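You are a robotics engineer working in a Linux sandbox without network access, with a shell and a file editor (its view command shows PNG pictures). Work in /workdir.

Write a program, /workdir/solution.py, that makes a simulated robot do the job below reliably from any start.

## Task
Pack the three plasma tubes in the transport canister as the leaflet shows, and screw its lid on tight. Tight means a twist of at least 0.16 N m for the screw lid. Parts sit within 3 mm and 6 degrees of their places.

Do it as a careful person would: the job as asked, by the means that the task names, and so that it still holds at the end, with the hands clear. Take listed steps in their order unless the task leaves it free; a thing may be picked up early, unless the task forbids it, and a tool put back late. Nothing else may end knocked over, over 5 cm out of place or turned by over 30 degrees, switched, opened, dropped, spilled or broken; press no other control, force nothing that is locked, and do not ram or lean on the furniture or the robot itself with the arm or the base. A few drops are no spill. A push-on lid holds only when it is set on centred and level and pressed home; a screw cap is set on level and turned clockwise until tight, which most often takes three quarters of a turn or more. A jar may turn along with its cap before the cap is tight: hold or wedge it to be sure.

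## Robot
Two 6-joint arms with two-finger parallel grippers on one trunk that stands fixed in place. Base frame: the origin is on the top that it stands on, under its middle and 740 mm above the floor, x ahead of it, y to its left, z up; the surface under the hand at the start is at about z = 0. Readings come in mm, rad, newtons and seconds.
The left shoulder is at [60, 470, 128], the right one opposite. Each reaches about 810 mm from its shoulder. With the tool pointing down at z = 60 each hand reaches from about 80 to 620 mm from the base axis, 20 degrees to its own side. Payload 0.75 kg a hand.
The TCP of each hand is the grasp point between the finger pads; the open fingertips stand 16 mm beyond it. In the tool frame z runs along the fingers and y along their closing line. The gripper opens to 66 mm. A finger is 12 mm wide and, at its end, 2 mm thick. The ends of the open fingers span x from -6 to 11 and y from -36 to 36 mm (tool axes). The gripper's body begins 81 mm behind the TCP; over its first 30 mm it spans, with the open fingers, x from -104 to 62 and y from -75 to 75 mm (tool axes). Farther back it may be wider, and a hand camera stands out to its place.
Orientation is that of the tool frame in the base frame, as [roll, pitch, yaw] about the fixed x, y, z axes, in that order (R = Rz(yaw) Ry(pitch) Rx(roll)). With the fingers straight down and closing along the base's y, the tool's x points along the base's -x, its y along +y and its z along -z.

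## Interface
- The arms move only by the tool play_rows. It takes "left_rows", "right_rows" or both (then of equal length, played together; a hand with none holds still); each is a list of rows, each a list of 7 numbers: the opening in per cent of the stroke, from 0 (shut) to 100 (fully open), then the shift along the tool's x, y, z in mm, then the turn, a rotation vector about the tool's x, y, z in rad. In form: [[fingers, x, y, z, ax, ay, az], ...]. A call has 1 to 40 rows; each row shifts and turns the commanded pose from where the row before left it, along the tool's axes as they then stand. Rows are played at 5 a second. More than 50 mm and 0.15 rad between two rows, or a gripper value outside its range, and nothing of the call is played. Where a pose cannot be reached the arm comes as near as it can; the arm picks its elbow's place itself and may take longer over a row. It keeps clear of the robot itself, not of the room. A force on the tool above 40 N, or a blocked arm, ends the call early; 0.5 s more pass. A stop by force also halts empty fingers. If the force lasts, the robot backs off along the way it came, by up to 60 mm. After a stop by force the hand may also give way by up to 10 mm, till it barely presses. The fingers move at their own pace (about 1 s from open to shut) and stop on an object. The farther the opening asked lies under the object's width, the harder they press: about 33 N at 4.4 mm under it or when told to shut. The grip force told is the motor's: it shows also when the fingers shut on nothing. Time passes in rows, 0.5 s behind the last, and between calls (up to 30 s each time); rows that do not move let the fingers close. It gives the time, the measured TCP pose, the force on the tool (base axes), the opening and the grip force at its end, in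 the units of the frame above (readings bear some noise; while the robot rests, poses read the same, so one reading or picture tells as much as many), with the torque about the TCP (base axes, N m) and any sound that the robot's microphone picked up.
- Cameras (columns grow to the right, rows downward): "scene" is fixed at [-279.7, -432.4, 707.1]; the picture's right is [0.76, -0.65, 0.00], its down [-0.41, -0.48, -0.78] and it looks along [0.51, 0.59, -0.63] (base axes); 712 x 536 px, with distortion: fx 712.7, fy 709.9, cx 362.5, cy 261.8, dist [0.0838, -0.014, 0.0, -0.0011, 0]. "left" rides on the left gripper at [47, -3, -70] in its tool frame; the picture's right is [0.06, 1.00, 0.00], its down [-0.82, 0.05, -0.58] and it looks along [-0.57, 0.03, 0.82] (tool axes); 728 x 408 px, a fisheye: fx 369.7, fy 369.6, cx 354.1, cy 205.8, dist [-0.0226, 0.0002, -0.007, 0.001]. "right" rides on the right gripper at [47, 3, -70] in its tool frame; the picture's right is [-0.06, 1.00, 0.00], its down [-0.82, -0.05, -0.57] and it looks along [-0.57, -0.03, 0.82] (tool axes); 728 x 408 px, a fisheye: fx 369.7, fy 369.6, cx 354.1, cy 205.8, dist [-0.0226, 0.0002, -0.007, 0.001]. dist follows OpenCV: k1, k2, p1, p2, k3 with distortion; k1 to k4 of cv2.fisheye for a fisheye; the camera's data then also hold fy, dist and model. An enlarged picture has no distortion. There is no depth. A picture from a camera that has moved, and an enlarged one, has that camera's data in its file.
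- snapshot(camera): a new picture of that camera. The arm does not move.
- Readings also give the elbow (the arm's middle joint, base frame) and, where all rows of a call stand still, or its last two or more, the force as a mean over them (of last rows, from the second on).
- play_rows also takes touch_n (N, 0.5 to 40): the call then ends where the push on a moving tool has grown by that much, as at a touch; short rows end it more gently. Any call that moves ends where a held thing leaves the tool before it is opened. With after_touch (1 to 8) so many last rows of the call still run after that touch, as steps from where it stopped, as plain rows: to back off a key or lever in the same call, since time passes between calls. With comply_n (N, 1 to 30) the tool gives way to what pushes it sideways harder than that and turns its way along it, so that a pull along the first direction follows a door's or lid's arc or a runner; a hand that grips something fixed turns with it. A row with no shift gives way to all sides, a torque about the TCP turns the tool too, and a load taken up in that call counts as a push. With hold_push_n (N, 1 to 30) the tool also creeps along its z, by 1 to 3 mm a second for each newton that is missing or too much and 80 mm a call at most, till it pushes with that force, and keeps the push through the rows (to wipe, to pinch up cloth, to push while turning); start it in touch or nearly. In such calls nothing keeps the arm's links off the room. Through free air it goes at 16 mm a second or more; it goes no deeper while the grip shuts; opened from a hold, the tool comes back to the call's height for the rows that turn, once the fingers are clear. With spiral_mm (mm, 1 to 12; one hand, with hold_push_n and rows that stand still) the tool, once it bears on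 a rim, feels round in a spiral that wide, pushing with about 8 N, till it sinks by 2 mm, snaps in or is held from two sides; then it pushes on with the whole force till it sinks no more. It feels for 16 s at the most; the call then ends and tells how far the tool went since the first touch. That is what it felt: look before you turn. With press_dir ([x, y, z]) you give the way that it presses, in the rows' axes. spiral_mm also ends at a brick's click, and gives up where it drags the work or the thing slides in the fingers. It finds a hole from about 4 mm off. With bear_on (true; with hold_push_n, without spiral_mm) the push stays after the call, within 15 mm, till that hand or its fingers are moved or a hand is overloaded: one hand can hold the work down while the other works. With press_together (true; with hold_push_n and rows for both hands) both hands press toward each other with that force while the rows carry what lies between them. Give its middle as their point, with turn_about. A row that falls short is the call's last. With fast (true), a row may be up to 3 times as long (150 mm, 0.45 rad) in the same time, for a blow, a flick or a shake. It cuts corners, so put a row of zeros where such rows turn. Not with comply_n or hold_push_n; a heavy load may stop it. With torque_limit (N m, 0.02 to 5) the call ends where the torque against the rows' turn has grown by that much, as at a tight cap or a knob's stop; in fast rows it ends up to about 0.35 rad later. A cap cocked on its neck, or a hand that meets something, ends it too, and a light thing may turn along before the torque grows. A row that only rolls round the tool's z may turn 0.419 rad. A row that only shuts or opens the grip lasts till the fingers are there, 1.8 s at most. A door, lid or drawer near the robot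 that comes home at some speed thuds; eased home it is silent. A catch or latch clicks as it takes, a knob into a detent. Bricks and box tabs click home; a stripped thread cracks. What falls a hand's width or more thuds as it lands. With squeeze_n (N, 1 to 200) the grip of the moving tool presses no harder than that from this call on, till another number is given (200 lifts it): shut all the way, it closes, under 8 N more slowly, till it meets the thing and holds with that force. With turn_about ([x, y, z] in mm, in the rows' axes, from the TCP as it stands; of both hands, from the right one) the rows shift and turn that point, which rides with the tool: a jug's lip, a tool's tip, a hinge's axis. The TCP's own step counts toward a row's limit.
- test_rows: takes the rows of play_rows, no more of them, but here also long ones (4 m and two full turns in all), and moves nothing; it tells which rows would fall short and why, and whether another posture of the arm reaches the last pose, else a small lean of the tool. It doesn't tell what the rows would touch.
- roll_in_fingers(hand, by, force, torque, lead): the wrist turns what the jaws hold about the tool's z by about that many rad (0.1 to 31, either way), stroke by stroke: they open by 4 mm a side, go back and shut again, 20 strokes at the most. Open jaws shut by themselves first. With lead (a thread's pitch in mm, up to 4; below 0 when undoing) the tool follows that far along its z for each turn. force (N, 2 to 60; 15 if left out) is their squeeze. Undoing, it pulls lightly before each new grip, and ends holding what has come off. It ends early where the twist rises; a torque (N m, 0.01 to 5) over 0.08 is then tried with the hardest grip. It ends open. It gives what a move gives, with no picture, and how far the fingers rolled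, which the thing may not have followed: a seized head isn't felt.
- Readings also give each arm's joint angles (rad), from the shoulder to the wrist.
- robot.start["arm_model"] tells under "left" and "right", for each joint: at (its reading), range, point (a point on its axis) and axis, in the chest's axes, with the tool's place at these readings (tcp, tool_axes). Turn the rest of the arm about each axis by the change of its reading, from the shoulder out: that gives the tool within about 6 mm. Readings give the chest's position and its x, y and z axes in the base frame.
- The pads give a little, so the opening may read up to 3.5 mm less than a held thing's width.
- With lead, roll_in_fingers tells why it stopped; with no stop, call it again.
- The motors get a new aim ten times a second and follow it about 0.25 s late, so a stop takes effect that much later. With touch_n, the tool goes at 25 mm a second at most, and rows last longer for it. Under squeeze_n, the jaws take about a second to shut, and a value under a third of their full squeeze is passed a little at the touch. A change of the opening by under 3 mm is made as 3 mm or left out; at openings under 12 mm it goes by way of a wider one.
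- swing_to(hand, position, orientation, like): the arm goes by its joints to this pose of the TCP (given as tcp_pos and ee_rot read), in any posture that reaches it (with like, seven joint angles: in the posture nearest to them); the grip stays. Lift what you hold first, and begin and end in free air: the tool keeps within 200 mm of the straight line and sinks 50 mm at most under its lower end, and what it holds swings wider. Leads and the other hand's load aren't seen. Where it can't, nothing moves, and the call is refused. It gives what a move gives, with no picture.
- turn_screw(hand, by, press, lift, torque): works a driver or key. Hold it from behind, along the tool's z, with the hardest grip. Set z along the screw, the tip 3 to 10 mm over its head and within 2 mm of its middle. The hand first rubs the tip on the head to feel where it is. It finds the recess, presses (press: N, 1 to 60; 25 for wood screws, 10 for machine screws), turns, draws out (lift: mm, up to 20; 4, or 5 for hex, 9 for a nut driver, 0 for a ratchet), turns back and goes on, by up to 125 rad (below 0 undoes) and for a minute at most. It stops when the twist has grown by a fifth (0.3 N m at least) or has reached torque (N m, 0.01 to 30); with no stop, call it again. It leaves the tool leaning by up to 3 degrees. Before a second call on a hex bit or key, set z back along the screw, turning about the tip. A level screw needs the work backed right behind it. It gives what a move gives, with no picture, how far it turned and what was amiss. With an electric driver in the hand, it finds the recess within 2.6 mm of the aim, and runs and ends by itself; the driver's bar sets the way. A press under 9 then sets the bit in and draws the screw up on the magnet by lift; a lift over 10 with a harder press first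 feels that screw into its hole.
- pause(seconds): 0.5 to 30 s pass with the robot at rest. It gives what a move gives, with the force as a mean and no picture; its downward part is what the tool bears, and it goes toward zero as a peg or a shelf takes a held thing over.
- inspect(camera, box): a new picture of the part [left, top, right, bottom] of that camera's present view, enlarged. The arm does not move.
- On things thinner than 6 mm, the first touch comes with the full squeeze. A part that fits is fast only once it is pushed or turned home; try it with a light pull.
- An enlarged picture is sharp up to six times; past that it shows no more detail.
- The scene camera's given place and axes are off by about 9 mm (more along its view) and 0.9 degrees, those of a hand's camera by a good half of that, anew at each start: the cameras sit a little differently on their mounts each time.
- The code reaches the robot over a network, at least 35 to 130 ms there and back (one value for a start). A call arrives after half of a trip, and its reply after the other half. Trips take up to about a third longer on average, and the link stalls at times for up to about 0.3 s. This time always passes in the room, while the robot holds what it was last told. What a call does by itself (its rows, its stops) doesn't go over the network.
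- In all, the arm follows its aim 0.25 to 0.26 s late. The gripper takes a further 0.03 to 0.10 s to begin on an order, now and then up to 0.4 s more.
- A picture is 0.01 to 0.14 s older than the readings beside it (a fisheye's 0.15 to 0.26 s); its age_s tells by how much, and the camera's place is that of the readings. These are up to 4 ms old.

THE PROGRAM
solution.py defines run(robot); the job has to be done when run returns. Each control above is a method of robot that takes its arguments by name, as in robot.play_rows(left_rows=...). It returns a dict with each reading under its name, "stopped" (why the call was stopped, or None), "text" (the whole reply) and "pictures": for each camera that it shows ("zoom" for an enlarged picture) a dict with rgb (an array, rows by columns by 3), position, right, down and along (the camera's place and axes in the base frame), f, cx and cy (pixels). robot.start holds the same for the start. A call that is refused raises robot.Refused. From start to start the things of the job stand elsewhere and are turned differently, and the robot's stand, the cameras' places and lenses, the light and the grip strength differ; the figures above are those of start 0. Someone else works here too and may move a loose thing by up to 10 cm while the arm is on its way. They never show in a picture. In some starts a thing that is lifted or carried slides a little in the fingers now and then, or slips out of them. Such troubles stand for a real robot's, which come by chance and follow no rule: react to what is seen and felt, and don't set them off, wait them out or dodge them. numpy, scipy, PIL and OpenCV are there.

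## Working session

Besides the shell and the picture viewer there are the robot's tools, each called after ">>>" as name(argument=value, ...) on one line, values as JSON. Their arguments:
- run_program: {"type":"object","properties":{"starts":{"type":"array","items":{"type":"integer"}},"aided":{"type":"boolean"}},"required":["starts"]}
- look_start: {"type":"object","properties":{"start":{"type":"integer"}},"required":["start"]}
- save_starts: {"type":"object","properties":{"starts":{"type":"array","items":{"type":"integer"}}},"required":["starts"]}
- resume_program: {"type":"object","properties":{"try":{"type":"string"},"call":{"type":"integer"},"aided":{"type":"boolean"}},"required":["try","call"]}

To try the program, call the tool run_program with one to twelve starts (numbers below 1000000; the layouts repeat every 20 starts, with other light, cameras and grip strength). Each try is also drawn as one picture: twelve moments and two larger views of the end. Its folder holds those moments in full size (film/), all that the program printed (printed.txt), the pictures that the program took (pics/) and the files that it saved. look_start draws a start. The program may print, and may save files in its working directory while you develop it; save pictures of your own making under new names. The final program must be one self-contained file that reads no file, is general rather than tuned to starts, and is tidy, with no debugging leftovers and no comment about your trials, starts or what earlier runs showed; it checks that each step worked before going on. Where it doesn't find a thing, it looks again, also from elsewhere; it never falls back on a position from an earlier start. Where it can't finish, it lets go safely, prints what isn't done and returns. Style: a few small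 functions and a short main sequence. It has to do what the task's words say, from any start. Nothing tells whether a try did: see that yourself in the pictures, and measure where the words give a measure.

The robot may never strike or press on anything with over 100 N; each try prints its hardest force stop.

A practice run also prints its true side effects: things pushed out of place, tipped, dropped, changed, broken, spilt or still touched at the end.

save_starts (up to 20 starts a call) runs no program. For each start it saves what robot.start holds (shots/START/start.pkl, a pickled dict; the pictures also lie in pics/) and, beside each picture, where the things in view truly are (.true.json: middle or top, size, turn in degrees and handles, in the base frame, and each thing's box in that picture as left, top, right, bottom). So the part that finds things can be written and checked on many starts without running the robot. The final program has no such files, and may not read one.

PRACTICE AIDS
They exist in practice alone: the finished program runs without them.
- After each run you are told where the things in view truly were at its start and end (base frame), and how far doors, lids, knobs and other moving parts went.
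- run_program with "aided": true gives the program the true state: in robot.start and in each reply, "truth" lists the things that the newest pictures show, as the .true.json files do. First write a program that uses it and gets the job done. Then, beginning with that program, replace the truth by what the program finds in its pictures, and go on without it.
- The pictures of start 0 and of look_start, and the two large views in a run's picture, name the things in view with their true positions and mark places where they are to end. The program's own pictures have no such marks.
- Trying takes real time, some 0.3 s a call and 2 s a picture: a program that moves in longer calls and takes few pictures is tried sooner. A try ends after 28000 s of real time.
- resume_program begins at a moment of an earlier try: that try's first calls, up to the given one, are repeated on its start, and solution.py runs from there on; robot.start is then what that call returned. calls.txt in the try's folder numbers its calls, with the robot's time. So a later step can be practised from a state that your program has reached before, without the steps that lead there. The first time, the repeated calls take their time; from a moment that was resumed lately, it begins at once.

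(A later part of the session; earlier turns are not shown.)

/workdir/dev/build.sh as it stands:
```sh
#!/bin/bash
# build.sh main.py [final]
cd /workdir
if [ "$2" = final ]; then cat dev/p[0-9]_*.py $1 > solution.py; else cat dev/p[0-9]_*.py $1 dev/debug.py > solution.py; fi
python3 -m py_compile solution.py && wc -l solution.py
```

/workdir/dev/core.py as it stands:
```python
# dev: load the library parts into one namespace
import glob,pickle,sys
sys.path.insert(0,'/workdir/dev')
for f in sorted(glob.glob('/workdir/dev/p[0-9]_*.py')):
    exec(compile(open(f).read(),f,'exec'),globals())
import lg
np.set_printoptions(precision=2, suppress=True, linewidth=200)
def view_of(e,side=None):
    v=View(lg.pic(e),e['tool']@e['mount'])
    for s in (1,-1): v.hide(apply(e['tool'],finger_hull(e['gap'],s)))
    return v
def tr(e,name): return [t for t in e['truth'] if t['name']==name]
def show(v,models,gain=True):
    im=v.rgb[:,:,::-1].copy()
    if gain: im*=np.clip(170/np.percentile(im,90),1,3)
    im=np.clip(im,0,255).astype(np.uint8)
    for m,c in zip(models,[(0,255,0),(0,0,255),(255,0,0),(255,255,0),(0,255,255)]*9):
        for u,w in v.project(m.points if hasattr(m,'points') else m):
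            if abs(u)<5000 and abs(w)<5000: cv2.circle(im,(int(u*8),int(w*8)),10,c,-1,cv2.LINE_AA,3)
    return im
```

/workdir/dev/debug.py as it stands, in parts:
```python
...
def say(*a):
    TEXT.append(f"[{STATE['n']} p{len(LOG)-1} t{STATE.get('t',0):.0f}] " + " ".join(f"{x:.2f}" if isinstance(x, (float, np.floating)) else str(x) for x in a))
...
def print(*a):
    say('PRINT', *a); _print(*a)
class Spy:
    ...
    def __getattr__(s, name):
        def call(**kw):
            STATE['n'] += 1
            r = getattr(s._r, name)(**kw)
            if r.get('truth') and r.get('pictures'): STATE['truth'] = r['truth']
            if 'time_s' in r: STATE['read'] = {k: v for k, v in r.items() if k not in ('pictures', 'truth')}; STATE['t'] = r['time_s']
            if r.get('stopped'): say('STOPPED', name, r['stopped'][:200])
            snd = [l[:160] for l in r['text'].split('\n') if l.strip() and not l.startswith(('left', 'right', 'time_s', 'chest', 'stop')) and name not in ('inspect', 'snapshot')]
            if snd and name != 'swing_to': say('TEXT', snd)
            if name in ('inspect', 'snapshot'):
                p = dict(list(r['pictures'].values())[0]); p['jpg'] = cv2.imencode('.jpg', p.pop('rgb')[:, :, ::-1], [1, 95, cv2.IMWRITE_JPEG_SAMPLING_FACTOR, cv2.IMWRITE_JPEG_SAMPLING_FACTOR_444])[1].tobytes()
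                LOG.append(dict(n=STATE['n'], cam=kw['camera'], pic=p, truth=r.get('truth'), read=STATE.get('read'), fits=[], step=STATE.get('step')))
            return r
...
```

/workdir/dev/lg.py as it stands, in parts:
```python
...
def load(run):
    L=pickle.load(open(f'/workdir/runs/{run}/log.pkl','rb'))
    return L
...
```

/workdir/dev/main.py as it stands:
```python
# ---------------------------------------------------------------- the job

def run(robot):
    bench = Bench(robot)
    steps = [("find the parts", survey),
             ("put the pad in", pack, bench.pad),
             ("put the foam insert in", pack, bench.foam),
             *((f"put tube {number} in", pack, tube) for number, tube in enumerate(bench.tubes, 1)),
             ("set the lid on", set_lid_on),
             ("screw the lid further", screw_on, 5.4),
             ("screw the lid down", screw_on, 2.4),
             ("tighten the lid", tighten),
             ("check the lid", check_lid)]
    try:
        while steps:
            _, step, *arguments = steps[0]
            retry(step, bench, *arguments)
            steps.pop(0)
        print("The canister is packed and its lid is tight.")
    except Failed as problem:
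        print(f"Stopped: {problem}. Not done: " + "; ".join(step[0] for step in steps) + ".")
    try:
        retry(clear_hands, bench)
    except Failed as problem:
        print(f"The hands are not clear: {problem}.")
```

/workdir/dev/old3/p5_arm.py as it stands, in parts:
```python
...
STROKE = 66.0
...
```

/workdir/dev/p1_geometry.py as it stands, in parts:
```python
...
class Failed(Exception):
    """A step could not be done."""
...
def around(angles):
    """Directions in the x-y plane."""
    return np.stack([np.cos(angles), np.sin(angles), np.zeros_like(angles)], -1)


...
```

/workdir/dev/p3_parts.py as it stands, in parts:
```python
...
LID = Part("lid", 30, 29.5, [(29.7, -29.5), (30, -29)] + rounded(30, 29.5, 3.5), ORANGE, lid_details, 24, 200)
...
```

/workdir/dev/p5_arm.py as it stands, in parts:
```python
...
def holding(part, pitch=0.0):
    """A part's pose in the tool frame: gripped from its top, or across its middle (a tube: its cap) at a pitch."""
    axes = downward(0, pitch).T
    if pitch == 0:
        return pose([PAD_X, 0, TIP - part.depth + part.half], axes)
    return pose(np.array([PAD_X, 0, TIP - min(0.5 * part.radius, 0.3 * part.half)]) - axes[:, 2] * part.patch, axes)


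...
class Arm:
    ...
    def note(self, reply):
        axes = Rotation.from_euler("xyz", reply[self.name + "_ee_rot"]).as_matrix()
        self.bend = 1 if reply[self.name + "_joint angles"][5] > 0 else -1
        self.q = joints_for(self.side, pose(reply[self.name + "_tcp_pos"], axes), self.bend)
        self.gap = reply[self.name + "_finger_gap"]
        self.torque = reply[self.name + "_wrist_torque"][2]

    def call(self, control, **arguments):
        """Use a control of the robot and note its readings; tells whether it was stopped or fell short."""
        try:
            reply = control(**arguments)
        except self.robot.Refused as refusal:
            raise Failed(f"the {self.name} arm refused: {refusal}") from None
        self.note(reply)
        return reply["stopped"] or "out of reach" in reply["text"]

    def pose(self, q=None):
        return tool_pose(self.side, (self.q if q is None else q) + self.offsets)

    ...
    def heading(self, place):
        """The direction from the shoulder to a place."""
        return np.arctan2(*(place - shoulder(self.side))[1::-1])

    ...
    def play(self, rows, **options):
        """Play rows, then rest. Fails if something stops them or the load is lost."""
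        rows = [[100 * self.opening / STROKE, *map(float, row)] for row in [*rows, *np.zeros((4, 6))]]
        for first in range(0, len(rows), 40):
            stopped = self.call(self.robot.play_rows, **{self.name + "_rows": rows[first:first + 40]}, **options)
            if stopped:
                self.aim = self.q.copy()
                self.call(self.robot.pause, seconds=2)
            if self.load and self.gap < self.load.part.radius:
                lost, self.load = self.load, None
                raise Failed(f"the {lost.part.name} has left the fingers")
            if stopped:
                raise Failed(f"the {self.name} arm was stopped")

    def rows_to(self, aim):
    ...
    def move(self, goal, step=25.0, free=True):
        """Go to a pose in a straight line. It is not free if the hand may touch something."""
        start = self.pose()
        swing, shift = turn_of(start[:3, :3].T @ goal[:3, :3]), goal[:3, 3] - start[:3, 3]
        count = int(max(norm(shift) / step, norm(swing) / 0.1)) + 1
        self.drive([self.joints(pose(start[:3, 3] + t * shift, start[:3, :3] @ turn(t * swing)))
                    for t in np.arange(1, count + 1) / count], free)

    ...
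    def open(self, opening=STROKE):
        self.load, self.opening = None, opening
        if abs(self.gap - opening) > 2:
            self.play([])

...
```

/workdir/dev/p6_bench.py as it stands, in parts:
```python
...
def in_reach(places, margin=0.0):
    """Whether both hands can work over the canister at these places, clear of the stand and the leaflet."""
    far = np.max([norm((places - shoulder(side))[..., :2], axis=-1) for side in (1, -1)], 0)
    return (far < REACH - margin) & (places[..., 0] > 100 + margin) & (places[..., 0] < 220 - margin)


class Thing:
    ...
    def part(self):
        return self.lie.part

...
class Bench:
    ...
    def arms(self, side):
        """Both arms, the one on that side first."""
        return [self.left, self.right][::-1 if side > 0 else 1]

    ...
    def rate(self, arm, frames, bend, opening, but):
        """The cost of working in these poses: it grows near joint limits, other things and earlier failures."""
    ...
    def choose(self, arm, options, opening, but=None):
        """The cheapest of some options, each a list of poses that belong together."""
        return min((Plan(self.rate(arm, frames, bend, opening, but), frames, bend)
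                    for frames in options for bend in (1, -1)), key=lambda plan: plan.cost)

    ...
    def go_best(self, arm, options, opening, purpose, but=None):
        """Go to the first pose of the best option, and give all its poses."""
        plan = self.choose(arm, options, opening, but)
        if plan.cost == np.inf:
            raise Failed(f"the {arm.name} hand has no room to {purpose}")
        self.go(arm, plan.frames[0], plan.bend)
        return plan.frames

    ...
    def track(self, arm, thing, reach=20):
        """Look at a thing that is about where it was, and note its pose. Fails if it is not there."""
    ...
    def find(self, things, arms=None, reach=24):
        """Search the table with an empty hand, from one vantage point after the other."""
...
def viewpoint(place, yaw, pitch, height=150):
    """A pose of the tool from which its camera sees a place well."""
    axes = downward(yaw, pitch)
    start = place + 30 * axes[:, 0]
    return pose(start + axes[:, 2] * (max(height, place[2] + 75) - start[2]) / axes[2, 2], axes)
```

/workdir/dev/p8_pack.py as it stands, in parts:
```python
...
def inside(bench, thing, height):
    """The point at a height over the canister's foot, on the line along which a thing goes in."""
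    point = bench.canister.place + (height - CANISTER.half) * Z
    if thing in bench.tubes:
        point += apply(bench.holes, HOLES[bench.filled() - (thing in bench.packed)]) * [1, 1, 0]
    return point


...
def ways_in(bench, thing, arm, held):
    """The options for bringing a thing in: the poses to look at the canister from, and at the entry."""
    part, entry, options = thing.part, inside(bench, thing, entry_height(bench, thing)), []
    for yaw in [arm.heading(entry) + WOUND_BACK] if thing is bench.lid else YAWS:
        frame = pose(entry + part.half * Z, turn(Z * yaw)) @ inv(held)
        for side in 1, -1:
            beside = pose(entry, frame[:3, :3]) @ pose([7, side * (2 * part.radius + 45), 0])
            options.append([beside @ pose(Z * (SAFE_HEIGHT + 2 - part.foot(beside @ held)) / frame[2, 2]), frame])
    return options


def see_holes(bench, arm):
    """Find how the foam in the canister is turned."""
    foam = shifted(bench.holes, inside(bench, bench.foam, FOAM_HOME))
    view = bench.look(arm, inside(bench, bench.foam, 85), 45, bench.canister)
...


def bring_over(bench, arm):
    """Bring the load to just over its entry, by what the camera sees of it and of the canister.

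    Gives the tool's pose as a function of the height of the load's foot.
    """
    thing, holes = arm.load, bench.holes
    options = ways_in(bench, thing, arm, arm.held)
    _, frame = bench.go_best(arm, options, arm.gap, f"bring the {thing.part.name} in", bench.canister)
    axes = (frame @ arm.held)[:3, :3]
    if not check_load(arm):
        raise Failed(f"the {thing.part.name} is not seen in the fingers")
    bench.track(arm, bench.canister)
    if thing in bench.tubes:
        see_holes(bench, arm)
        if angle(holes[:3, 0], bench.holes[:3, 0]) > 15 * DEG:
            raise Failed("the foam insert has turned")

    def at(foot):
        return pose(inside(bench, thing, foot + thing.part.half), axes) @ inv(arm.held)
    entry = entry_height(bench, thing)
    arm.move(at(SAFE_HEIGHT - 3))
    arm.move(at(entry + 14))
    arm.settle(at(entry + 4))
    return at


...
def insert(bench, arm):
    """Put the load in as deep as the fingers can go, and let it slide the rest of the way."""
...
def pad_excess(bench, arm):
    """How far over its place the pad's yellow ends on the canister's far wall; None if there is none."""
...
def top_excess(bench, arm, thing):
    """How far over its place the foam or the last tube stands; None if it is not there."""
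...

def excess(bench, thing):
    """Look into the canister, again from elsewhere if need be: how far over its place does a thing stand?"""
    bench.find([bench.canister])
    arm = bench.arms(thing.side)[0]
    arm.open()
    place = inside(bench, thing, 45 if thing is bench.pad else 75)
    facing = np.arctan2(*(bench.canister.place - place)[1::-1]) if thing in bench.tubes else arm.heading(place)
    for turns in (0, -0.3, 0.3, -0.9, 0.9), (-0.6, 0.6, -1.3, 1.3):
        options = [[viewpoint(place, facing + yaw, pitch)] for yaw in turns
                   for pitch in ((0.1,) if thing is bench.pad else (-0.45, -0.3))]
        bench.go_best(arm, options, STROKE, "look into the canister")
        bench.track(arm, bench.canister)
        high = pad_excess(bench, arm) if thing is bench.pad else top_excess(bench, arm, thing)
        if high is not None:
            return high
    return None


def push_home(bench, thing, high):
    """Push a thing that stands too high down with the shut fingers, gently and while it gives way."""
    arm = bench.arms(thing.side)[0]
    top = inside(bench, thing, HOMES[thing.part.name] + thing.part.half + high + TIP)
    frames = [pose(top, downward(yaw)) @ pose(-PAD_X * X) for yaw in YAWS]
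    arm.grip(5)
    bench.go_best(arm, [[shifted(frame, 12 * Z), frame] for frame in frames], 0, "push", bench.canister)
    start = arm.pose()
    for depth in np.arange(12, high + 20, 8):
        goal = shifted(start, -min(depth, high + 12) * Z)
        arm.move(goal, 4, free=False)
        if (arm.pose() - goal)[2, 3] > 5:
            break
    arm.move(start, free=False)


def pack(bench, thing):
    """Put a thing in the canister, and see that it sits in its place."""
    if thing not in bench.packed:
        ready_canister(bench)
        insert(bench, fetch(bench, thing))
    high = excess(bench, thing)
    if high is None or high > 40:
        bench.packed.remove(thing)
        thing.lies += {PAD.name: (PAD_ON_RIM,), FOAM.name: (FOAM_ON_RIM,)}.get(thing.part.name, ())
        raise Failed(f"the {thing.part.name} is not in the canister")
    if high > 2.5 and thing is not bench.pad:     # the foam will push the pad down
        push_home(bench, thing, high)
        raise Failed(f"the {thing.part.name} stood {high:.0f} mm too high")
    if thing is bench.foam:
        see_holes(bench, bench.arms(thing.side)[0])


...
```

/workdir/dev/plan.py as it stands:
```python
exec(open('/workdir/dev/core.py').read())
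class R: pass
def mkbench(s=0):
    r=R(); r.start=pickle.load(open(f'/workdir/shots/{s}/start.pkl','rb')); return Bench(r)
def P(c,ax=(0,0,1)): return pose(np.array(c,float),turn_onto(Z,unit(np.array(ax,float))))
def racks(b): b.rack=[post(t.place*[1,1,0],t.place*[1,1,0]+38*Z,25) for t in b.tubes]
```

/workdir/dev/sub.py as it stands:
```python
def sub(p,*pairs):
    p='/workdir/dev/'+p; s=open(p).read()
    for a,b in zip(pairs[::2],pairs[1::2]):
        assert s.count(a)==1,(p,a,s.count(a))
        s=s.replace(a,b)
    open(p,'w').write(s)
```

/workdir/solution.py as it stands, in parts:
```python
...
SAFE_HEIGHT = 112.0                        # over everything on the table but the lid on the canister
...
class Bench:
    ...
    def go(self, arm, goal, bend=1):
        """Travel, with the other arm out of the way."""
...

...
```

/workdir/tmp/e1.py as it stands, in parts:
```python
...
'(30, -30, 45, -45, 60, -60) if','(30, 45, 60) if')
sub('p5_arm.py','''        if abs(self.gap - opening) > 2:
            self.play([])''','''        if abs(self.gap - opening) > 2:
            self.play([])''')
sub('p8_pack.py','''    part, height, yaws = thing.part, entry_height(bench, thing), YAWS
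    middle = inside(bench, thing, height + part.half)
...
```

```bash
cd /workdir/dev; cat > /tmp/ed2.py <<'E'
import sys; sys.path.insert(0,'/workdir/dev')
from sub import sub
sub('p5_arm.py',
'''        """Use a control of the robot and note its readings; tells whether it was stopped or fell short."""
        try:
            reply = control(**arguments)
        except self.robot.Refused as refusal:
            raise Failed(f"the {self.name} arm refused: {refusal}") from None
        self.note(reply)
        return reply["stopped"] or "out of reach" in reply["text"]
''','''        """Use a control of the robot and note its readings. Fails if it is cut short or the load is lost."""
        try:
            reply = control(**arguments)
        except self.robot.Refused as refusal:
            raise Failed(f"the {self.name} arm refused: {refusal}") from None
        self.note(reply)
        stopped = reply["stopped"] or "out of reach" in reply["text"]
        if stopped:
            self.aim = self.q.copy()
            self.note(self.robot.pause(seconds=2))
        if self.load and self.gap < self.load.part.radius:
            lost, self.load = self.load, None
            raise Failed(f"the {lost.part.name} has left the fingers")
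        if stopped:
            raise Failed(f"the {self.name} arm was stopped")
''',
'''        """Play rows, then rest. Fails if something stops them or the load is lost."""''','''        """Play rows, then rest."""''',
'''            stopped = self.call(self.robot.play_rows, **{self.name + "_rows": rows[first:first + 40]}, **options)
            if stopped:
                self.aim = self.q.copy()
                self.call(self.robot.pause, seconds=2)
            if self.load and self.gap < self.load.part.radius:
                lost, self.load = self.load, None
                raise Failed(f"the {lost.part.name} has left the fingers")
            if stopped:
                raise Failed(f"the {self.name} arm was stopped")
''','''            self.call(self.robot.play_rows, **{self.name + "_rows": rows[first:first + 40]}, **options)
''')
sub('p8_pack.py',
'''pose([7, side * (2 * part.radius + 45), 0])''','''pose(Y * side * max(3.8 * part.radius, 60))''',
'''(SAFE_HEIGHT + 2 - part.foot''','''(SAFE_HEIGHT - part.foot''',
'''    _, frame = bench.go_best(arm, options, arm.gap, f"bring the {thing.part.name} in", bench.canister)''',
'''    beside, frame = bench.go_best(arm, options, arm.gap, f"bring the {thing.part.name} in", bench.canister)''',
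'''    bench.track(arm, bench.canister)
    if thing in bench.tubes:
''','''    bench.track(arm, bench.canister)
    if thing is bench.lid:
        second_look(bench, arm, beside @ pose(-2 * Y * (inv(frame) @ beside)[1, 3]))
    if thing in bench.tubes:
''',
'''def bring_over(bench, arm):''','''def second_look(bench, arm, frame):
    """Look at the canister from its other side too, where the camera errs the other way."""
    first = bench.canister.place
    if bench.rate(arm, [frame], arm.bend, arm.gap, bench.canister) < 5:
        arm.move(frame)
        bench.track(arm, bench.canister)
        if norm(bench.canister.place - first) < 10:
            bench.canister.note(pose((bench.canister.place + first) / 2))


def bring_over(bench, arm):''',
'arm.move(at(SAFE_HEIGHT - 3))','arm.move(at(SAFE_HEIGHT))',
'''    for turns in (0, -0.3, 0.3, -0.9, 0.9), (-0.6, 0.6, -1.3, 1.3):
        options = [[viewpoint(place, facing + yaw, pitch)] for yaw in turns
                   for pitch in ((0.1,) if thing is bench.pad else (-0.45, -0.3))]
        bench.go_best(arm, options, STROKE, "look into the canister")
        bench.track(arm, bench.canister)
        high = pad_excess(bench, arm) if thing is bench.pad else top_excess(bench, arm, thing)
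        if high is not None:
            return high
    return None
''','''    pitches, looks = (0.1,) if thing is bench.pad else (-0.45, -0.3), 0
    for turns in (0, -0.3, 0.3, -0.9, 0.9), (-0.6, 0.6, -1.3, 1.3), (-1.7, 1.7, -2.1, 2.1), (-2.5, 2.5, 3.1):
        plan = bench.choose(arm, [[viewpoint(place, facing + yaw, pitch)] for yaw in turns for pitch in pitches], STROKE)
        if plan.cost < np.inf and looks < 2:
            looks += 1
            bench.go(arm, plan.frames[0], plan.bend)
            bench.track(arm, bench.canister)
            high = pad_excess(bench, arm) if thing is bench.pad else top_excess(bench, arm, thing)
            if high is not None:
                return high
    return None
''')
E
python3 /tmp/ed2.py; cd ..; for r in 41 43 45 47; do grep -B6 -m1 "no room" runs/029_start$r/say.txt | cut -c1-200; done
```

```text
[132 p41 t266]   gripped left tube gap 14.60 cost 0.34 bend 1 off [ 0.46  1.54 -0.74] q [ 1.29 -0.12  2.17 -0.03  1.08 -1.86]
[137 p42 t276]   load [ 3.   0.4 41.7] ax[ 0.01 -0.01 -1.  ] 0.86 0.71 gap 14.60
[138 p43 t276]   see canister [164.4 -20.4  29.4] ax[0.01 0.01 1.  ] 0.86 0.61  T[171.0, -17.0, 31.0] t0 y-104.0
[139 p44 t276]   holes -58.00
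[144 p44 t286]   hover [ 0.17 -0.49 37.36]
[146 p44 t291]   lowered [-0.11  0.13 -3.03] [1.0, -2.6, 4.9]
[149 p44 t297] PRINT the left hand has no room to look into the canister; trying again
[190 p53 t370]   gripped left tube gap 14.90 cost 0.18 bend 1 off [ 2.66 -0.14 -0.52] q [ 1.42 -0.04  2.1  -0.04  1.11  0.34]
[195 p54 t380]   load [ 5.7 -0.4 41. ] ax[-0.01  0.01 -1.  ] 0.65 0.77 gap 14.90
[196 p55 t380]   see canister [120.4 -17.9  25.2] ax[ 0.03 -0.01  1.  ] 0.69 0.49  T[118.0, -15.0, 31.0] t0 y-96.0
[197 p56 t380]   holes 46.00
[203 p56 t391]   hover [-0.54  0.34 35.42]
[205 p56 t395]   lowered [-0.44  2.04 -3.2 ] [1.0, -3.0, 5.0]
[208 p56 t401] PRINT the left hand has no room to look into the canister; trying again
[195 p56 t380]   gripped left tube gap 14.40 cost 0.20 bend 1 off [-0.92  2.07 -1.37] q [1.23 0.19 1.79 0.   1.14 0.45]
[200 p57 t390]   load [-1.2 -0.6 40.3] ax[ 0.1   0.03 -0.99] 0.48 0.73 gap 14.40
[201 p58 t390]   see canister [114.4 -28.6  29.8] ax[0. 0. 1.] 0.89 0.56  T[114.0, -30.0, 31.0] t0 y-82.0
[202 p59 t390]   holes 38.00
[207 p59 t398]   hover [-0.23  0.19 36.06]
[209 p59 t403]   lowered [0.33 0.91 1.75] [2.3, -19.6, 2.4]
[212 p59 t410] PRINT the left hand has no room to look into the canister; trying again
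[208 p53 t388]   gripped left tube gap 14.50 cost 0.25 bend 1 off [ 0.57 -1.19  0.37] q [ 1.25  0.29  1.64  0.03  1.22 -0.3 ]
[213 p54 t398]   load [ 5.1 -0.1 42.3] ax[ 0.  0. -1.] 0.68 0.73 gap 14.50
[214 p55 t398]   see canister [146.4 -34.9  30.3] ax[-0.  0.  1.] 0.99 0.47  T[145.0, -36.0, 31.0] t0 y-103.0
[215 p56 t398]   holes 24.00
[221 p56 t408]   hover [ 0.05  0.27 36.62]
[223 p56 t414]   lowered [0.86 1.24 2.73] [0.5, -5.6, 4.5]
[226 p56 t420] PRINT the left hand has no room to look into the canister; trying again
```

```bash
cd /workdir/dev; cat > /tmp/ed3.py <<'E'
import sys,re; sys.path.insert(0,'/workdir/dev')
from sub import sub
s=open('/workdir/dev/p8_pack.py').read()
a=s.index('def excess('); b=s.index('def push_home')
s=s[:a]+'''def excess(bench, thing):
    """Look into the canister, again from elsewhere if need be: how far over its place does a thing stand?"""
    bench.find([bench.canister])
    place = inside(bench, thing, 45 if thing is bench.pad else 75)
    pitches = (0.1,) if thing is bench.pad else (-0.45, -0.3)
    for turns, arm in itertools.product([(0, -0.3, 0.3, -0.9, 0.9), (-0.6, 0.6, -1.3, 1.3)], bench.arms(thing.side)):
        facing = np.arctan2(*(bench.canister.place - place)[1::-1]) if thing in bench.tubes else arm.heading(place)
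        plan = bench.choose(arm, [[viewpoint(place, facing + yaw, pitch)] for yaw in turns for pitch in pitches], STROKE)
        if plan.cost < np.inf:
            arm.open()
            bench.go(arm, plan.frames[0], plan.bend)
            bench.track(arm, bench.canister)
            high = pad_excess(bench, arm) if thing is bench.pad else top_excess(bench, arm, thing)
            if thing is bench.foam:
                see_holes(bench, arm)
            if high is not None:
                return high
    return None


'''+s[b:]
open('/workdir/dev/p8_pack.py','w').write(s)
sub('p8_pack.py','''    if thing is bench.foam:
        see_holes(bench, bench.arms(thing.side)[0])
''','')
E
python3 /tmp/ed3.py; cd ..; cat > tmp/feas.py <<'E'
exec(open('/workdir/dev/plan.py').read())
import json,glob,sys
from multiprocessing import Pool
def truth(s):
    T={}; tubes={}
    for k in (s,s+20):
        for f in glob.glob(f'/workdir/shots/{k}/pics/*.true.json'):
            for t in json.load(open(f))['things']:
                if t['name']=='plasma tube': tubes[round(t['centre'][0]/20)]=t
                else: T[t['name']]=t
    return T,list(tubes.values())
T,_=truth(4); print(T['absorbent pad'])
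b=mkbench()
for c in (105,-40),(105,40),(200,0),(180,30),(180,-30),(130,-50),(215,5),(102,0),(140,48):
    b.canister.pose=pose([*c,31]); b.packed=[b.pad,b.foam,b.tubes[0]]
    row=[]
    for f in np.arange(0,6.28,0.523):
        place=b.canister.place+44*Z-12*around(np.array(f))
        row.append(min(b.choose(arm,[[viewpoint(place,f+yaw,p)] for yaw in (0,-.3,.3,-.9,.9) for p in (-.45,-.3)],66).cost for arm in b.arms(1)))
    held=holding(LID)
    lid=[[b.rate(arm,o,1,59,b.canister) for o in ways_in(b,b.lid,arm,held)] for arm in b.arms(1)]
    pad=[b.choose(b.left,ways_in(b,t,b.left,holding(t.part)),44,b.canister).cost for t in (b.pad,b.foam,b.tubes[1])]
    print(c,in_reach(b.canister.place),np.round(row,1),np.round(lid,1).tolist(),np.round(pad,1))
E
python3 tmp/feas.py
```

```text
{'name': 'absorbent pad', 'centre': [25.0, 285.0, 15.0], 'size': [45.0, 45.0, 16.0], 'yaw': -113.0, 'tilt': 19, 'foot_top_z': [-2.0, 31.0], 'box': [346, -196, 395, -179]}
(105, -40) True [0.1 0.1 0.1 0.1 0.2 0.3 0.2 0.2 0.1 0.1 0.1 0.1 0.1] [[1.1, inf], [inf, inf]] [0.1 0.1 0.1]
(105, 40) True [0.1 0.2 0.2 0.2 0.2 0.3 0.3 0.2 0.1 0.1 0.1 0.1 0.1] [[0.8, inf], [1.6, 0.4]] [0.2 0.1 0.1]
(200, 0) True [0.1 0.1 0.1 0.1 0.2 0.3 0.3 0.2 0.1 0.1 0.1 0.1 0.1] [[1.0, inf], [0.7, inf]] [0.1 0.1 0.1]
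(180, 30) True [0.1 0.1 0.1 0.1 0.2 0.3 0.3 0.2 0.1 0.1 0.1 0.1 0.1] [[0.9, inf], [0.8, 0.8]] [0.1 0.1 0.1]
(180, -30) True [0.1 0.1 0.1 0.1 0.2 0.3 0.3 0.2 0.1 0.1 0.1 0.1 0.1] [[1.0, 0.7], [0.7, inf]] [0.1 0.1 0.1]
(130, -50) True [0.2 0.1 0.1 0.1 0.2 0.3 0.2 0.2 0.1 0.1 0.1 0.1 0.2] [[1.0, 0.7], [inf, inf]] [0.1 0.1 0.1]
(215, 5) True [0.1 0.1 0.1 0.1 0.2 0.3 0.4 0.2 0.1 0.1 0.1 0.1 0.1] [[1.0, inf], [0.7, inf]] [0.1 0.1 0.1]
(102, 0) True [0.8 0.2 0.2 0.2 0.2 0.3 0.2 0.2 0.1 0.1 0.1 0.1 0.8] [[1.1, inf], [inf, 1.0]] [0.2 0.1 0.1]
(140, 48) True [0.1 0.2 0.1 0.1 0.2 0.3 0.3 0.2 0.1 0.1 0.1 0.1 0.1] [[0.8, inf], [0.8, 0.4]] [0.1 0.  0.1]
```

```bash
cd /workdir; python3 - <<'E'
import sys; sys.path.insert(0,'/workdir/dev')
from sub import sub
sub('debug.py',"""            if r.get('stopped'): say(""","""            if 'out of reach' in r['text']: say('SHORT', [l[:230] for l in r['text'].split('\\n') if 'out of reach' in l])
            if r.get('stopped'): say(""")
E
dev/build.sh dev/main.py
```

```text
1626 solution.py
```

>>> run_program(starts=[64,46,49,50,51,52,53,54,55,57,78,59], aided=true)

```text
start 64: the program ran to its end; ended at 608 s after 304 calls; force stops 0; side effects: none; picture: runs/032_start64/film.png
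truly, at the start (base frame, mm): transport canister middle [138.0, 3.0, 31.0], turned -81.0 degrees; absorbent pad middle [25.0, 285.0, 15.0], turned -113.0 degrees; foam insert middle [229.0, 280.0, 25.0], turned -86.0 degrees; plasma tube middle [40.0, 155.0, 51.0], turned -98.0 degrees; plasma tube middle [80.0, 149.0, 51.0], turned -98.0 degrees; plasma tube middle [119.0, 143.0, 51.0], turned -98.0 degrees; screw lid middle [57.0, -234.0, 41.0], turned -101.0 degrees; canister leaflet middle [368.0, 79.0, 133.0], turned -90.0 degrees; tube board middle [80.0, 189.0, 19.0], turned -98.0 degrees; lid board middle [51.0, -180.0, 7.0], turned -56.0 degrees
truly, at the end (base frame, mm): transport canister middle [32.0, 71.0, 31.0], turned -29.0 degrees; absorbent pad middle [33.0, 71.0, 12.0], turned -157.0 degrees; foam insert middle [193.0, -139.0, 25.0], turned 171.0 degrees; plasma tube middle [195.0, -127.0, 41.0], turned -166.0 degrees; plasma tube middle [182.0, -143.0, 41.0], turned 171.0 degrees; plasma tube middle [203.0, -147.0, 41.0], turned 176.0 degrees; screw lid middle [222.0, -308.0, 30.0], turned -117.0 degrees; tube board middle [80.0, 189.0, 19.0], turned -98.0 degrees; lid board middle [51.0, -180.0, 7.0], turned -56.0 degrees; canister leaflet middle [368.0, 79.0, 133.0], turned -90.0 degrees
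the pad is not where it was; trying again
the lid caught on the way in; trying again
the canister is not where it was; trying again
the right hand has no room to bring the lid in; trying again
the right hand has no room to bring the lid in; trying again
the right hand has no room to bring the lid in; trying again
the right hand has no room to bring the lid in; trying again
the right hand has no room to bring the lid in; trying again
Stopped: the right hand has no room to bring the lid in. Not done: set the lid on; screw the lid further; screw the lid down; tighten the lid; check the lid.

start 46: the program ran to its end; ended at 703 s after 347 calls; force stops 0; side effects: none; picture: runs/032_start46/film.png
truly, at the start (base frame, mm): transport canister middle [126.0, -59.0, 31.0], turned -69.0 degrees; absorbent pad middle [21.0, 148.0, 18.0], turned -151.0 degrees; foam insert middle [176.0, 287.0, 30.0], turned -25.0 degrees; plasma tube middle [75.0, 129.0, 51.0], turned -76.0 degrees; plasma tube middle [114.0, 138.0, 51.0], turned -76.0 degrees; plasma tube middle [153.0, 148.0, 51.0], turned -76.0 degrees; screw lid middle [93.0, -288.0, 37.0], turned 121.0 degrees; canister leaflet middle [390.0, -60.0, 133.0], turned -102.0 degrees; tube board middle [100.0, 176.0, 19.0], turned -76.0 degrees; lid board middle [146.0, -245.0, 7.0], turned -94.0 degrees
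truly, at the end (base frame, mm): transport canister middle [116.0, -43.0, 31.0], turned -122.0 degrees; absorbent pad middle [115.0, -44.0, 12.0], turned 171.0 degrees; foam insert middle [116.0, -43.0, 45.0], turned -115.0 degrees; plasma tube middle [105.0, -38.0, 61.0], turned -132.0 degrees; plasma tube middle [117.0, -55.0, 61.0], turned -135.0 degrees; plasma tube middle [126.0, -36.0, 61.0], turned -146.0 degrees; screw lid middle [116.0, -43.0, 80.0], turned -110.0 degrees; lid board middle [146.0, -245.0, 7.0], turned -94.0 degrees; tube board middle [100.0, 176.0, 19.0], turned -76.0 degrees; canister leaflet middle [390.0, -60.0, 133.0], turned -102.0 degrees
The canister is packed and its lid is tight.

start 49: the program ran to its end; ended at 736 s after 351 calls; force stops 0; side effects: none; picture: runs/032_start49/film.png
truly, at the start (base frame, mm): transport canister middle [193.0, -27.0, 31.0], turned -59.0 degrees; absorbent pad middle [131.0, 274.0, 16.0], turned -120.0 degrees; foam insert middle [207.0, 262.0, 32.0], turned 123.0 degrees; plasma tube middle [56.0, 168.0, 51.0], turned -104.0 degrees; plasma tube middle [94.0, 159.0, 51.0], turned -104.0 degrees; plasma tube middle [133.0, 149.0, 51.0], turned -104.0 degrees; screw lid middle [96.0, -212.0, 35.0], turned 167.0 degrees; canister leaflet middle [411.0, 51.0, 133.0], turned -80.0 degrees; lid board middle [180.0, -197.0, 7.0], turned -118.0 degrees; tube board middle [99.0, 199.0, 19.0], turned -104.0 degrees
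truly, at the end (base frame, mm): transport canister middle [189.0, -25.0, 31.0], turned -111.0 degrees; absorbent pad middle [189.0, -25.0, 12.0], turned -80.0 degrees; foam insert middle [190.0, -25.0, 45.0], turned 29.0 degrees; plasma tube middle [196.0, -14.0, 61.0], turned -138.0 degrees; plasma tube middle [178.0, -25.0, 61.0], turned -160.0 degrees; plasma tube middle [195.0, -36.0, 61.0], turned -140.0 degrees; screw lid middle [189.0, -25.0, 80.0], turned -84.0 degrees; lid board middle [180.0, -197.0, 7.0], turned -118.0 degrees; tube board middle [99.0, 199.0, 19.0], turned -104.0 degrees; canister leaflet middle [428.0, 50.0, 133.0], turned -82.0 degrees
the canister is not where it was; trying again
The canister is packed and its lid is tight.

start 50: the program ran to its end; ended at 701 s after 351 calls; force stops 0; side effects: none; picture: runs/032_start50/film.png
truly, at the start (base frame, mm): transport canister middle [184.0, 5.0, 31.0], turned -82.0 degrees; absorbent pad middle [77.0, 278.0, 18.0], turned 103.0 degrees; foam insert middle [258.0, 293.0, 25.0], turned 90.0 degrees; plasma tube middle [113.0, 170.0, 51.0], turned -90.0 degrees; plasma tube middle [153.0, 170.0, 51.0], turned -90.0 degrees; plasma tube middle [193.0, 170.0, 51.0], turned -90.0 degrees; screw lid middle [173.0, -202.0, 36.0], turned 42.0 degrees; canister leaflet middle [401.0, -26.0, 133.0], turned -96.0 degrees; lid board middle [98.0, -176.0, 7.0], turned -75.0 degrees; tube board middle [148.0, 210.0, 19.0], turned -90.0 degrees
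truly, at the end (base frame, mm): transport canister middle [182.0, 0.0, 31.0], turned -136.0 degrees; foam insert middle [183.0, 0.0, 45.0], turned 51.0 degrees; plasma tube middle [172.0, -5.0, 61.0], turned -163.0 degrees; screw lid middle [182.0, 0.0, 80.0], turned 170.0 degrees; tube board middle [148.0, 210.0, 19.0], turned -90.0 degrees; lid board middle [98.0, -176.0, 7.0], turned -75.0 degrees; canister leaflet middle [401.0, -26.0, 133.0], turned -96.0 degrees
the views of the canister do not agree; trying again
The canister is packed and its lid is tight.

start 51: the program ran to its end; ended at 751 s after 381 calls; force stops 0; side effects: none; picture: runs/032_start51/film.png
truly, at the start (base frame, mm): transport canister middle [88.0, 46.0, 31.0], turned -89.0 degrees; absorbent pad middle [3.0, 279.0, 18.0], turned -17.0 degrees; foam insert middle [189.0, 349.0, 30.0], turned 161.0 degrees; plasma tube middle [50.0, 220.0, 51.0], turned -90.0 degrees; plasma tube middle [90.0, 220.0, 51.0], turned -90.0 degrees; plasma tube middle [130.0, 220.0, 51.0], turned -90.0 degrees; screw lid middle [66.0, -110.0, 41.0], turned 85.0 degrees; tube board middle [85.0, 260.0, 19.0], turned -90.0 degrees; canister leaflet middle [355.0, -45.0, 133.0], turned -84.0 degrees
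truly, at the end (base frame, mm): transport canister middle [119.0, 27.0, 31.0], turned -141.0 degrees; absorbent pad middle [118.0, 27.0, 12.0], turned -35.0 degrees; foam insert middle [119.0, 27.0, 45.0], turned -60.0 degrees; plasma tube middle [119.0, 39.0, 61.0], turned -120.0 degrees; plasma tube middle [108.0, 21.0, 61.0], turned -128.0 degrees; plasma tube middle [129.0, 21.0, 61.0], turned -135.0 degrees; screw lid middle [119.0, 27.0, 80.0], turned 173.0 degrees; tube board middle [86.0, 260.0, 19.0], turned -90.0 degrees; lid board middle [33.0, -140.0, 7.0], turned -90.0 degrees; canister leaflet middle [355.0, -45.0, 133.0], turned -84.0 degrees
the foam insert caught on the way in; trying again
the foam insert caught on the way in; trying again
The canister is packed and its lid is tight.

start 52: the program ran to its end; ended at 715 s after 364 calls; force stops 0; side effects: none; picture: runs/032_start52/film.png
truly, at the start (base frame, mm): transport canister middle [202.0, -77.0, 31.0], turned -88.0 degrees; absorbent pad middle [63.0, 179.0, 18.0], turned -175.0 degrees; foam insert middle [255.0, 224.0, 25.0], turned -41.0 degrees; plasma tube middle [110.0, 120.0, 51.0], turned -91.0 degrees; plasma tube middle [150.0, 120.0, 51.0], turned -91.0 degrees; plasma tube middle [190.0, 119.0, 51.0], turned -91.0 degrees; screw lid middle [172.0, -193.0, 42.0], turned 57.0 degrees; canister leaflet middle [447.0, -103.0, 133.0], turned -85.0 degrees; lid board middle [187.0, -227.0, 6.0], turned -106.0 degrees; tube board middle [145.0, 160.0, 19.0], turned -91.0 degrees
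truly, at the end (base frame, mm): transport canister middle [186.0, -29.0, 31.0], turned -139.0 degrees; foam insert middle [187.0, -30.0, 45.0], turned -93.0 degrees; plasma tube middle [193.0, -19.0, 61.0], turned -91.0 degrees; plasma tube middle [175.0, -29.0, 61.0], turned -167.0 degrees; screw lid middle [186.0, -29.0, 80.0], turned -176.0 degrees; lid board middle [197.0, -234.0, 7.0], turned -113.0 degrees; tube board middle [146.0, 160.0, 19.0], turned -91.0 degrees; canister leaflet middle [447.0, -103.0, 133.0], turned -85.0 degrees
the tube caught on the way in; trying again
The canister is packed and its lid is tight.

start 53: the program ran to its end; ended at 932 s after 457 calls; force stops 1, the hardest at 41 N; side effects: none; picture: runs/032_start53/film.png
truly, at the start (base frame, mm): transport canister middle [170.0, 76.0, 31.0], turned -75.0 degrees; absorbent pad middle [165.0, 334.0, 17.0], turned 12.0 degrees; foam insert middle [242.0, 364.0, 30.0], turned -2.0 degrees; plasma tube middle [163.0, 212.0, 51.0], turned -79.0 degrees; plasma tube middle [202.0, 220.0, 51.0], turned -79.0 degrees; plasma tube middle [241.0, 227.0, 51.0], turned -79.0 degrees; screw lid middle [142.0, -159.0, 38.0], turned -58.0 degrees; tube board middle [190.0, 258.0, 19.0], turned -79.0 degrees; lid board middle [203.0, -122.0, 7.0], turned -70.0 degrees
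truly, at the end (base frame, mm): transport canister middle [167.0, 14.0, 31.0], turned -125.0 degrees; absorbent pad middle [168.0, 13.0, 12.0], turned 56.0 degrees; foam insert middle [167.0, 13.0, 45.0], turned -123.0 degrees; plasma tube middle [167.0, 1.0, 61.0], turned -134.0 degrees; plasma tube middle [178.0, 19.0, 61.0], turned -147.0 degrees; plasma tube middle [157.0, 20.0, 61.0], turned -158.0 degrees; screw lid middle [167.0, 14.0, 80.0], turned 58.0 degrees; tube board middle [187.0, 261.0, 19.0], turned -78.0 degrees; lid board middle [203.0, -122.0, 7.0], turned -70.0 degrees
the canister is not where it was; trying again
the canister is not where it was; trying again
the canister is not where it was; trying again
the canister is not where it was; trying again
the canister is not where it was; trying again
the views of the canister do not agree; trying again
the left arm was stopped; trying again
the foam insert stood 30 mm too high; trying again
The canister is packed and its lid is tight.

start 54: the program ran to its end; ended at 748 s after 371 calls; force stops 0; side effects: none; picture: runs/032_start54/film.png
truly, at the start (base frame, mm): transport canister middle [146.0, 59.0, 31.0], turned -87.0 degrees; absorbent pad middle [33.0, 186.0, 17.0], turned 175.0 degrees; foam insert middle [168.0, 372.0, 25.0], turned -3.0 degrees; plasma tube middle [87.0, 193.0, 51.0], turned -84.0 degrees; plasma tube middle [127.0, 197.0, 51.0], turned -84.0 degrees; plasma tube middle [167.0, 201.0, 51.0], turned -84.0 degrees; screw lid middle [54.0, -89.0, 37.0], turned -166.0 degrees; tube board middle [118.0, 236.0, 19.0], turned -84.0 degrees
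truly, at the end (base frame, mm): transport canister middle [147.0, 41.0, 31.0], turned -138.0 degrees; foam insert middle [147.0, 40.0, 45.0], turned 150.0 degrees; plasma tube middle [135.0, 40.0, 61.0], turned -138.0 degrees; plasma tube middle [153.0, 30.0, 61.0], turned -134.0 degrees; plasma tube middle [153.0, 51.0, 61.0], turned -153.0 degrees; screw lid middle [147.0, 41.0, 80.0], turned 77.0 degrees; tube board middle [118.0, 237.0, 19.0], turned -84.0 degrees; lid board middle [62.0, -157.0, 7.0], turned -125.0 degrees
The canister is packed and its lid is tight.

start 55: the program ran to its end; ended at 688 s after 345 calls; force stops 0; side effects: none; picture: runs/032_start55/film.png
truly, at the start (base frame, mm): transport canister middle [143.0, -27.0, 31.0], turned -81.0 degrees; absorbent pad middle [67.0, 139.0, 15.0], turned 108.0 degrees; foam insert middle [229.0, 290.0, 32.0], turned 111.0 degrees; plasma tube middle [128.0, 165.0, 51.0], turned -92.0 degrees; plasma tube middle [168.0, 164.0, 51.0], turned -92.0 degrees; plasma tube middle [207.0, 162.0, 51.0], turned -92.0 degrees; screw lid middle [247.0, -176.0, 30.0], turned 94.0 degrees; canister leaflet middle [438.0, -18.0, 133.0], turned -80.0 degrees; tube board middle [164.0, 204.0, 19.0], turned -92.0 degrees; lid board middle [151.0, -171.0, 7.0], turned -88.0 degrees
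truly, at the end (base frame, mm): transport canister middle [140.0, -29.0, 31.0], turned -131.0 degrees; absorbent pad middle [140.0, -29.0, 12.0], turned 77.0 degrees; foam insert middle [141.0, -29.0, 45.0], turned 4.0 degrees; plasma tube middle [142.0, -42.0, 61.0], turned -143.0 degrees; plasma tube middle [151.0, -22.0, 61.0], turned -144.0 degrees; plasma tube middle [130.0, -24.0, 61.0], turned -156.0 degrees; screw lid middle [140.0, -29.0, 80.0], turned 89.0 degrees; tube board middle [164.0, 204.0, 19.0], turned -92.0 degrees; lid board middle [151.0, -171.0, 7.0], turned -88.0 degrees
the right arm was stopped; trying again
the right arm was stopped; trying again
The canister is packed and its lid is tight.

start 57: the program ran to its end; ended at 708 s after 352 calls; force stops 0; side effects: none; picture: runs/032_start57/film.png
truly, at the start (base frame, mm): transport canister middle [207.0, -105.0, 31.0], turned -64.0 degrees; absorbent pad middle [120.0, 122.0, 18.0], turned -80.0 degrees; foam insert middle [212.0, 204.0, 30.0], turned -32.0 degrees; plasma tube middle [132.0, 53.0, 51.0], turned -80.0 degrees; plasma tube middle [172.0, 60.0, 51.0], turned -80.0 degrees; plasma tube middle [211.0, 67.0, 51.0], turned -80.0 degrees; screw lid middle [100.0, -273.0, 37.0], turned 74.0 degrees; canister leaflet middle [387.0, -147.0, 133.0], turned -87.0 degrees; tube board middle [160.0, 99.0, 19.0], turned -80.0 degrees; lid board middle [176.0, -276.0, 7.0], turned -104.0 degrees
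truly, at the end (base frame, mm): transport canister middle [168.0, -43.0, 31.0], turned -118.0 degrees; foam insert middle [168.0, -43.0, 45.0], turned -100.0 degrees; plasma tube middle [175.0, -34.0, 61.0], turned -134.0 degrees; plasma tube middle [156.0, -41.0, 61.0], turned -139.0 degrees; screw lid middle [168.0, -43.0, 80.0], turned -180.0 degrees; lid board middle [176.0, -276.0, 7.0], turned -104.0 degrees; canister leaflet middle [387.0, -147.0, 133.0], turned -87.0 degrees; tube board middle [160.0, 99.0, 19.0], turned -80.0 degrees
The canister is packed and its lid is tight.

start 78: the program ran to its end; ended at 216 s after 93 calls; force stops 0; side effects: none; picture: runs/032_start78/film.png
truly, at the start (base frame, mm): transport canister middle [146.0, 54.0, 31.0], turned -119.0 degrees; absorbent pad middle [106.0, 338.0, 17.0], turned -115.0 degrees; foam insert middle [208.0, 324.0, 30.0], turned -13.0 degrees; plasma tube middle [63.0, 220.0, 51.0], turned -90.0 degrees; plasma tube middle [103.0, 220.0, 51.0], turned -90.0 degrees; plasma tube middle [143.0, 220.0, 51.0], turned -90.0 degrees; screw lid middle [103.0, -133.0, 41.0], turned -116.0 degrees; tube board middle [98.0, 260.0, 19.0], turned -90.0 degrees
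truly, at the end (base frame, mm): transport canister middle [140.0, 31.0, 31.0], turned -119.0 degrees; absorbent pad middle [106.0, 338.0, 17.0], turned -115.0 degrees; foam insert middle [208.0, 324.0, 30.0], turned -13.0 degrees; plasma tube middle [63.0, 220.0, 51.0], turned -90.0 degrees; plasma tube middle [103.0, 220.0, 51.0], turned -90.0 degrees; plasma tube middle [143.0, 220.0, 51.0], turned -90.0 degrees; screw lid middle [103.0, -133.0, 41.0], turned -116.0 degrees; tube board middle [98.0, 260.0, 19.0], turned -90.0 degrees; lid board middle [55.0, -128.0, 7.0], turned -94.0 degrees; canister leaflet middle [384.0, -32.0, 133.0], turned -80.0 degrees
no hand gets at the pad; trying again
no hand gets at the pad; trying again
no hand gets at the pad; trying again
no hand gets at the pad; trying again
no hand gets at the pad; trying again
no hand gets at the pad; trying again
no hand gets at the pad; trying again
Stopped: no hand gets at the pad. Not done: put the pad in; put the foam insert in; put tube 1 in; put tube 2 in; put tube 3 in; set the lid on; screw the lid further; screw the lid down; tighten the lid; check the lid.

start 59: the program ran to its end; ended at 725 s after 349 calls; force stops 0; side effects: none; picture: runs/032_start59/film.png
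truly, at the start (base frame, mm): transport canister middle [134.0, 26.0, 31.0], turned -62.0 degrees; absorbent pad middle [7.0, 259.0, 16.0], turned 173.0 degrees; foam insert middle [200.0, 306.0, 25.0], turned 158.0 degrees; plasma tube middle [63.0, 170.0, 51.0], turned -90.0 degrees; plasma tube middle [103.0, 170.0, 51.0], turned -90.0 degrees; plasma tube middle [143.0, 170.0, 51.0], turned -90.0 degrees; screw lid middle [49.0, -191.0, 35.0], turned -135.0 degrees; canister leaflet middle [370.0, 83.0, 133.0], turned -95.0 degrees
truly, at the end (base frame, mm): transport canister middle [136.0, 18.0, 31.0], turned -115.0 degrees; foam insert middle [136.0, 17.0, 45.0], turned 88.0 degrees; screw lid middle [136.0, 18.0, 80.0], turned -35.0 degrees; tube board middle [98.0, 210.0, 19.0], turned -90.0 degrees; lid board middle [127.0, -142.0, 7.0], turned -98.0 degrees; canister leaflet middle [370.0, 83.0, 133.0], turned -95.0 degrees
The canister is packed and its lid is tight.
```

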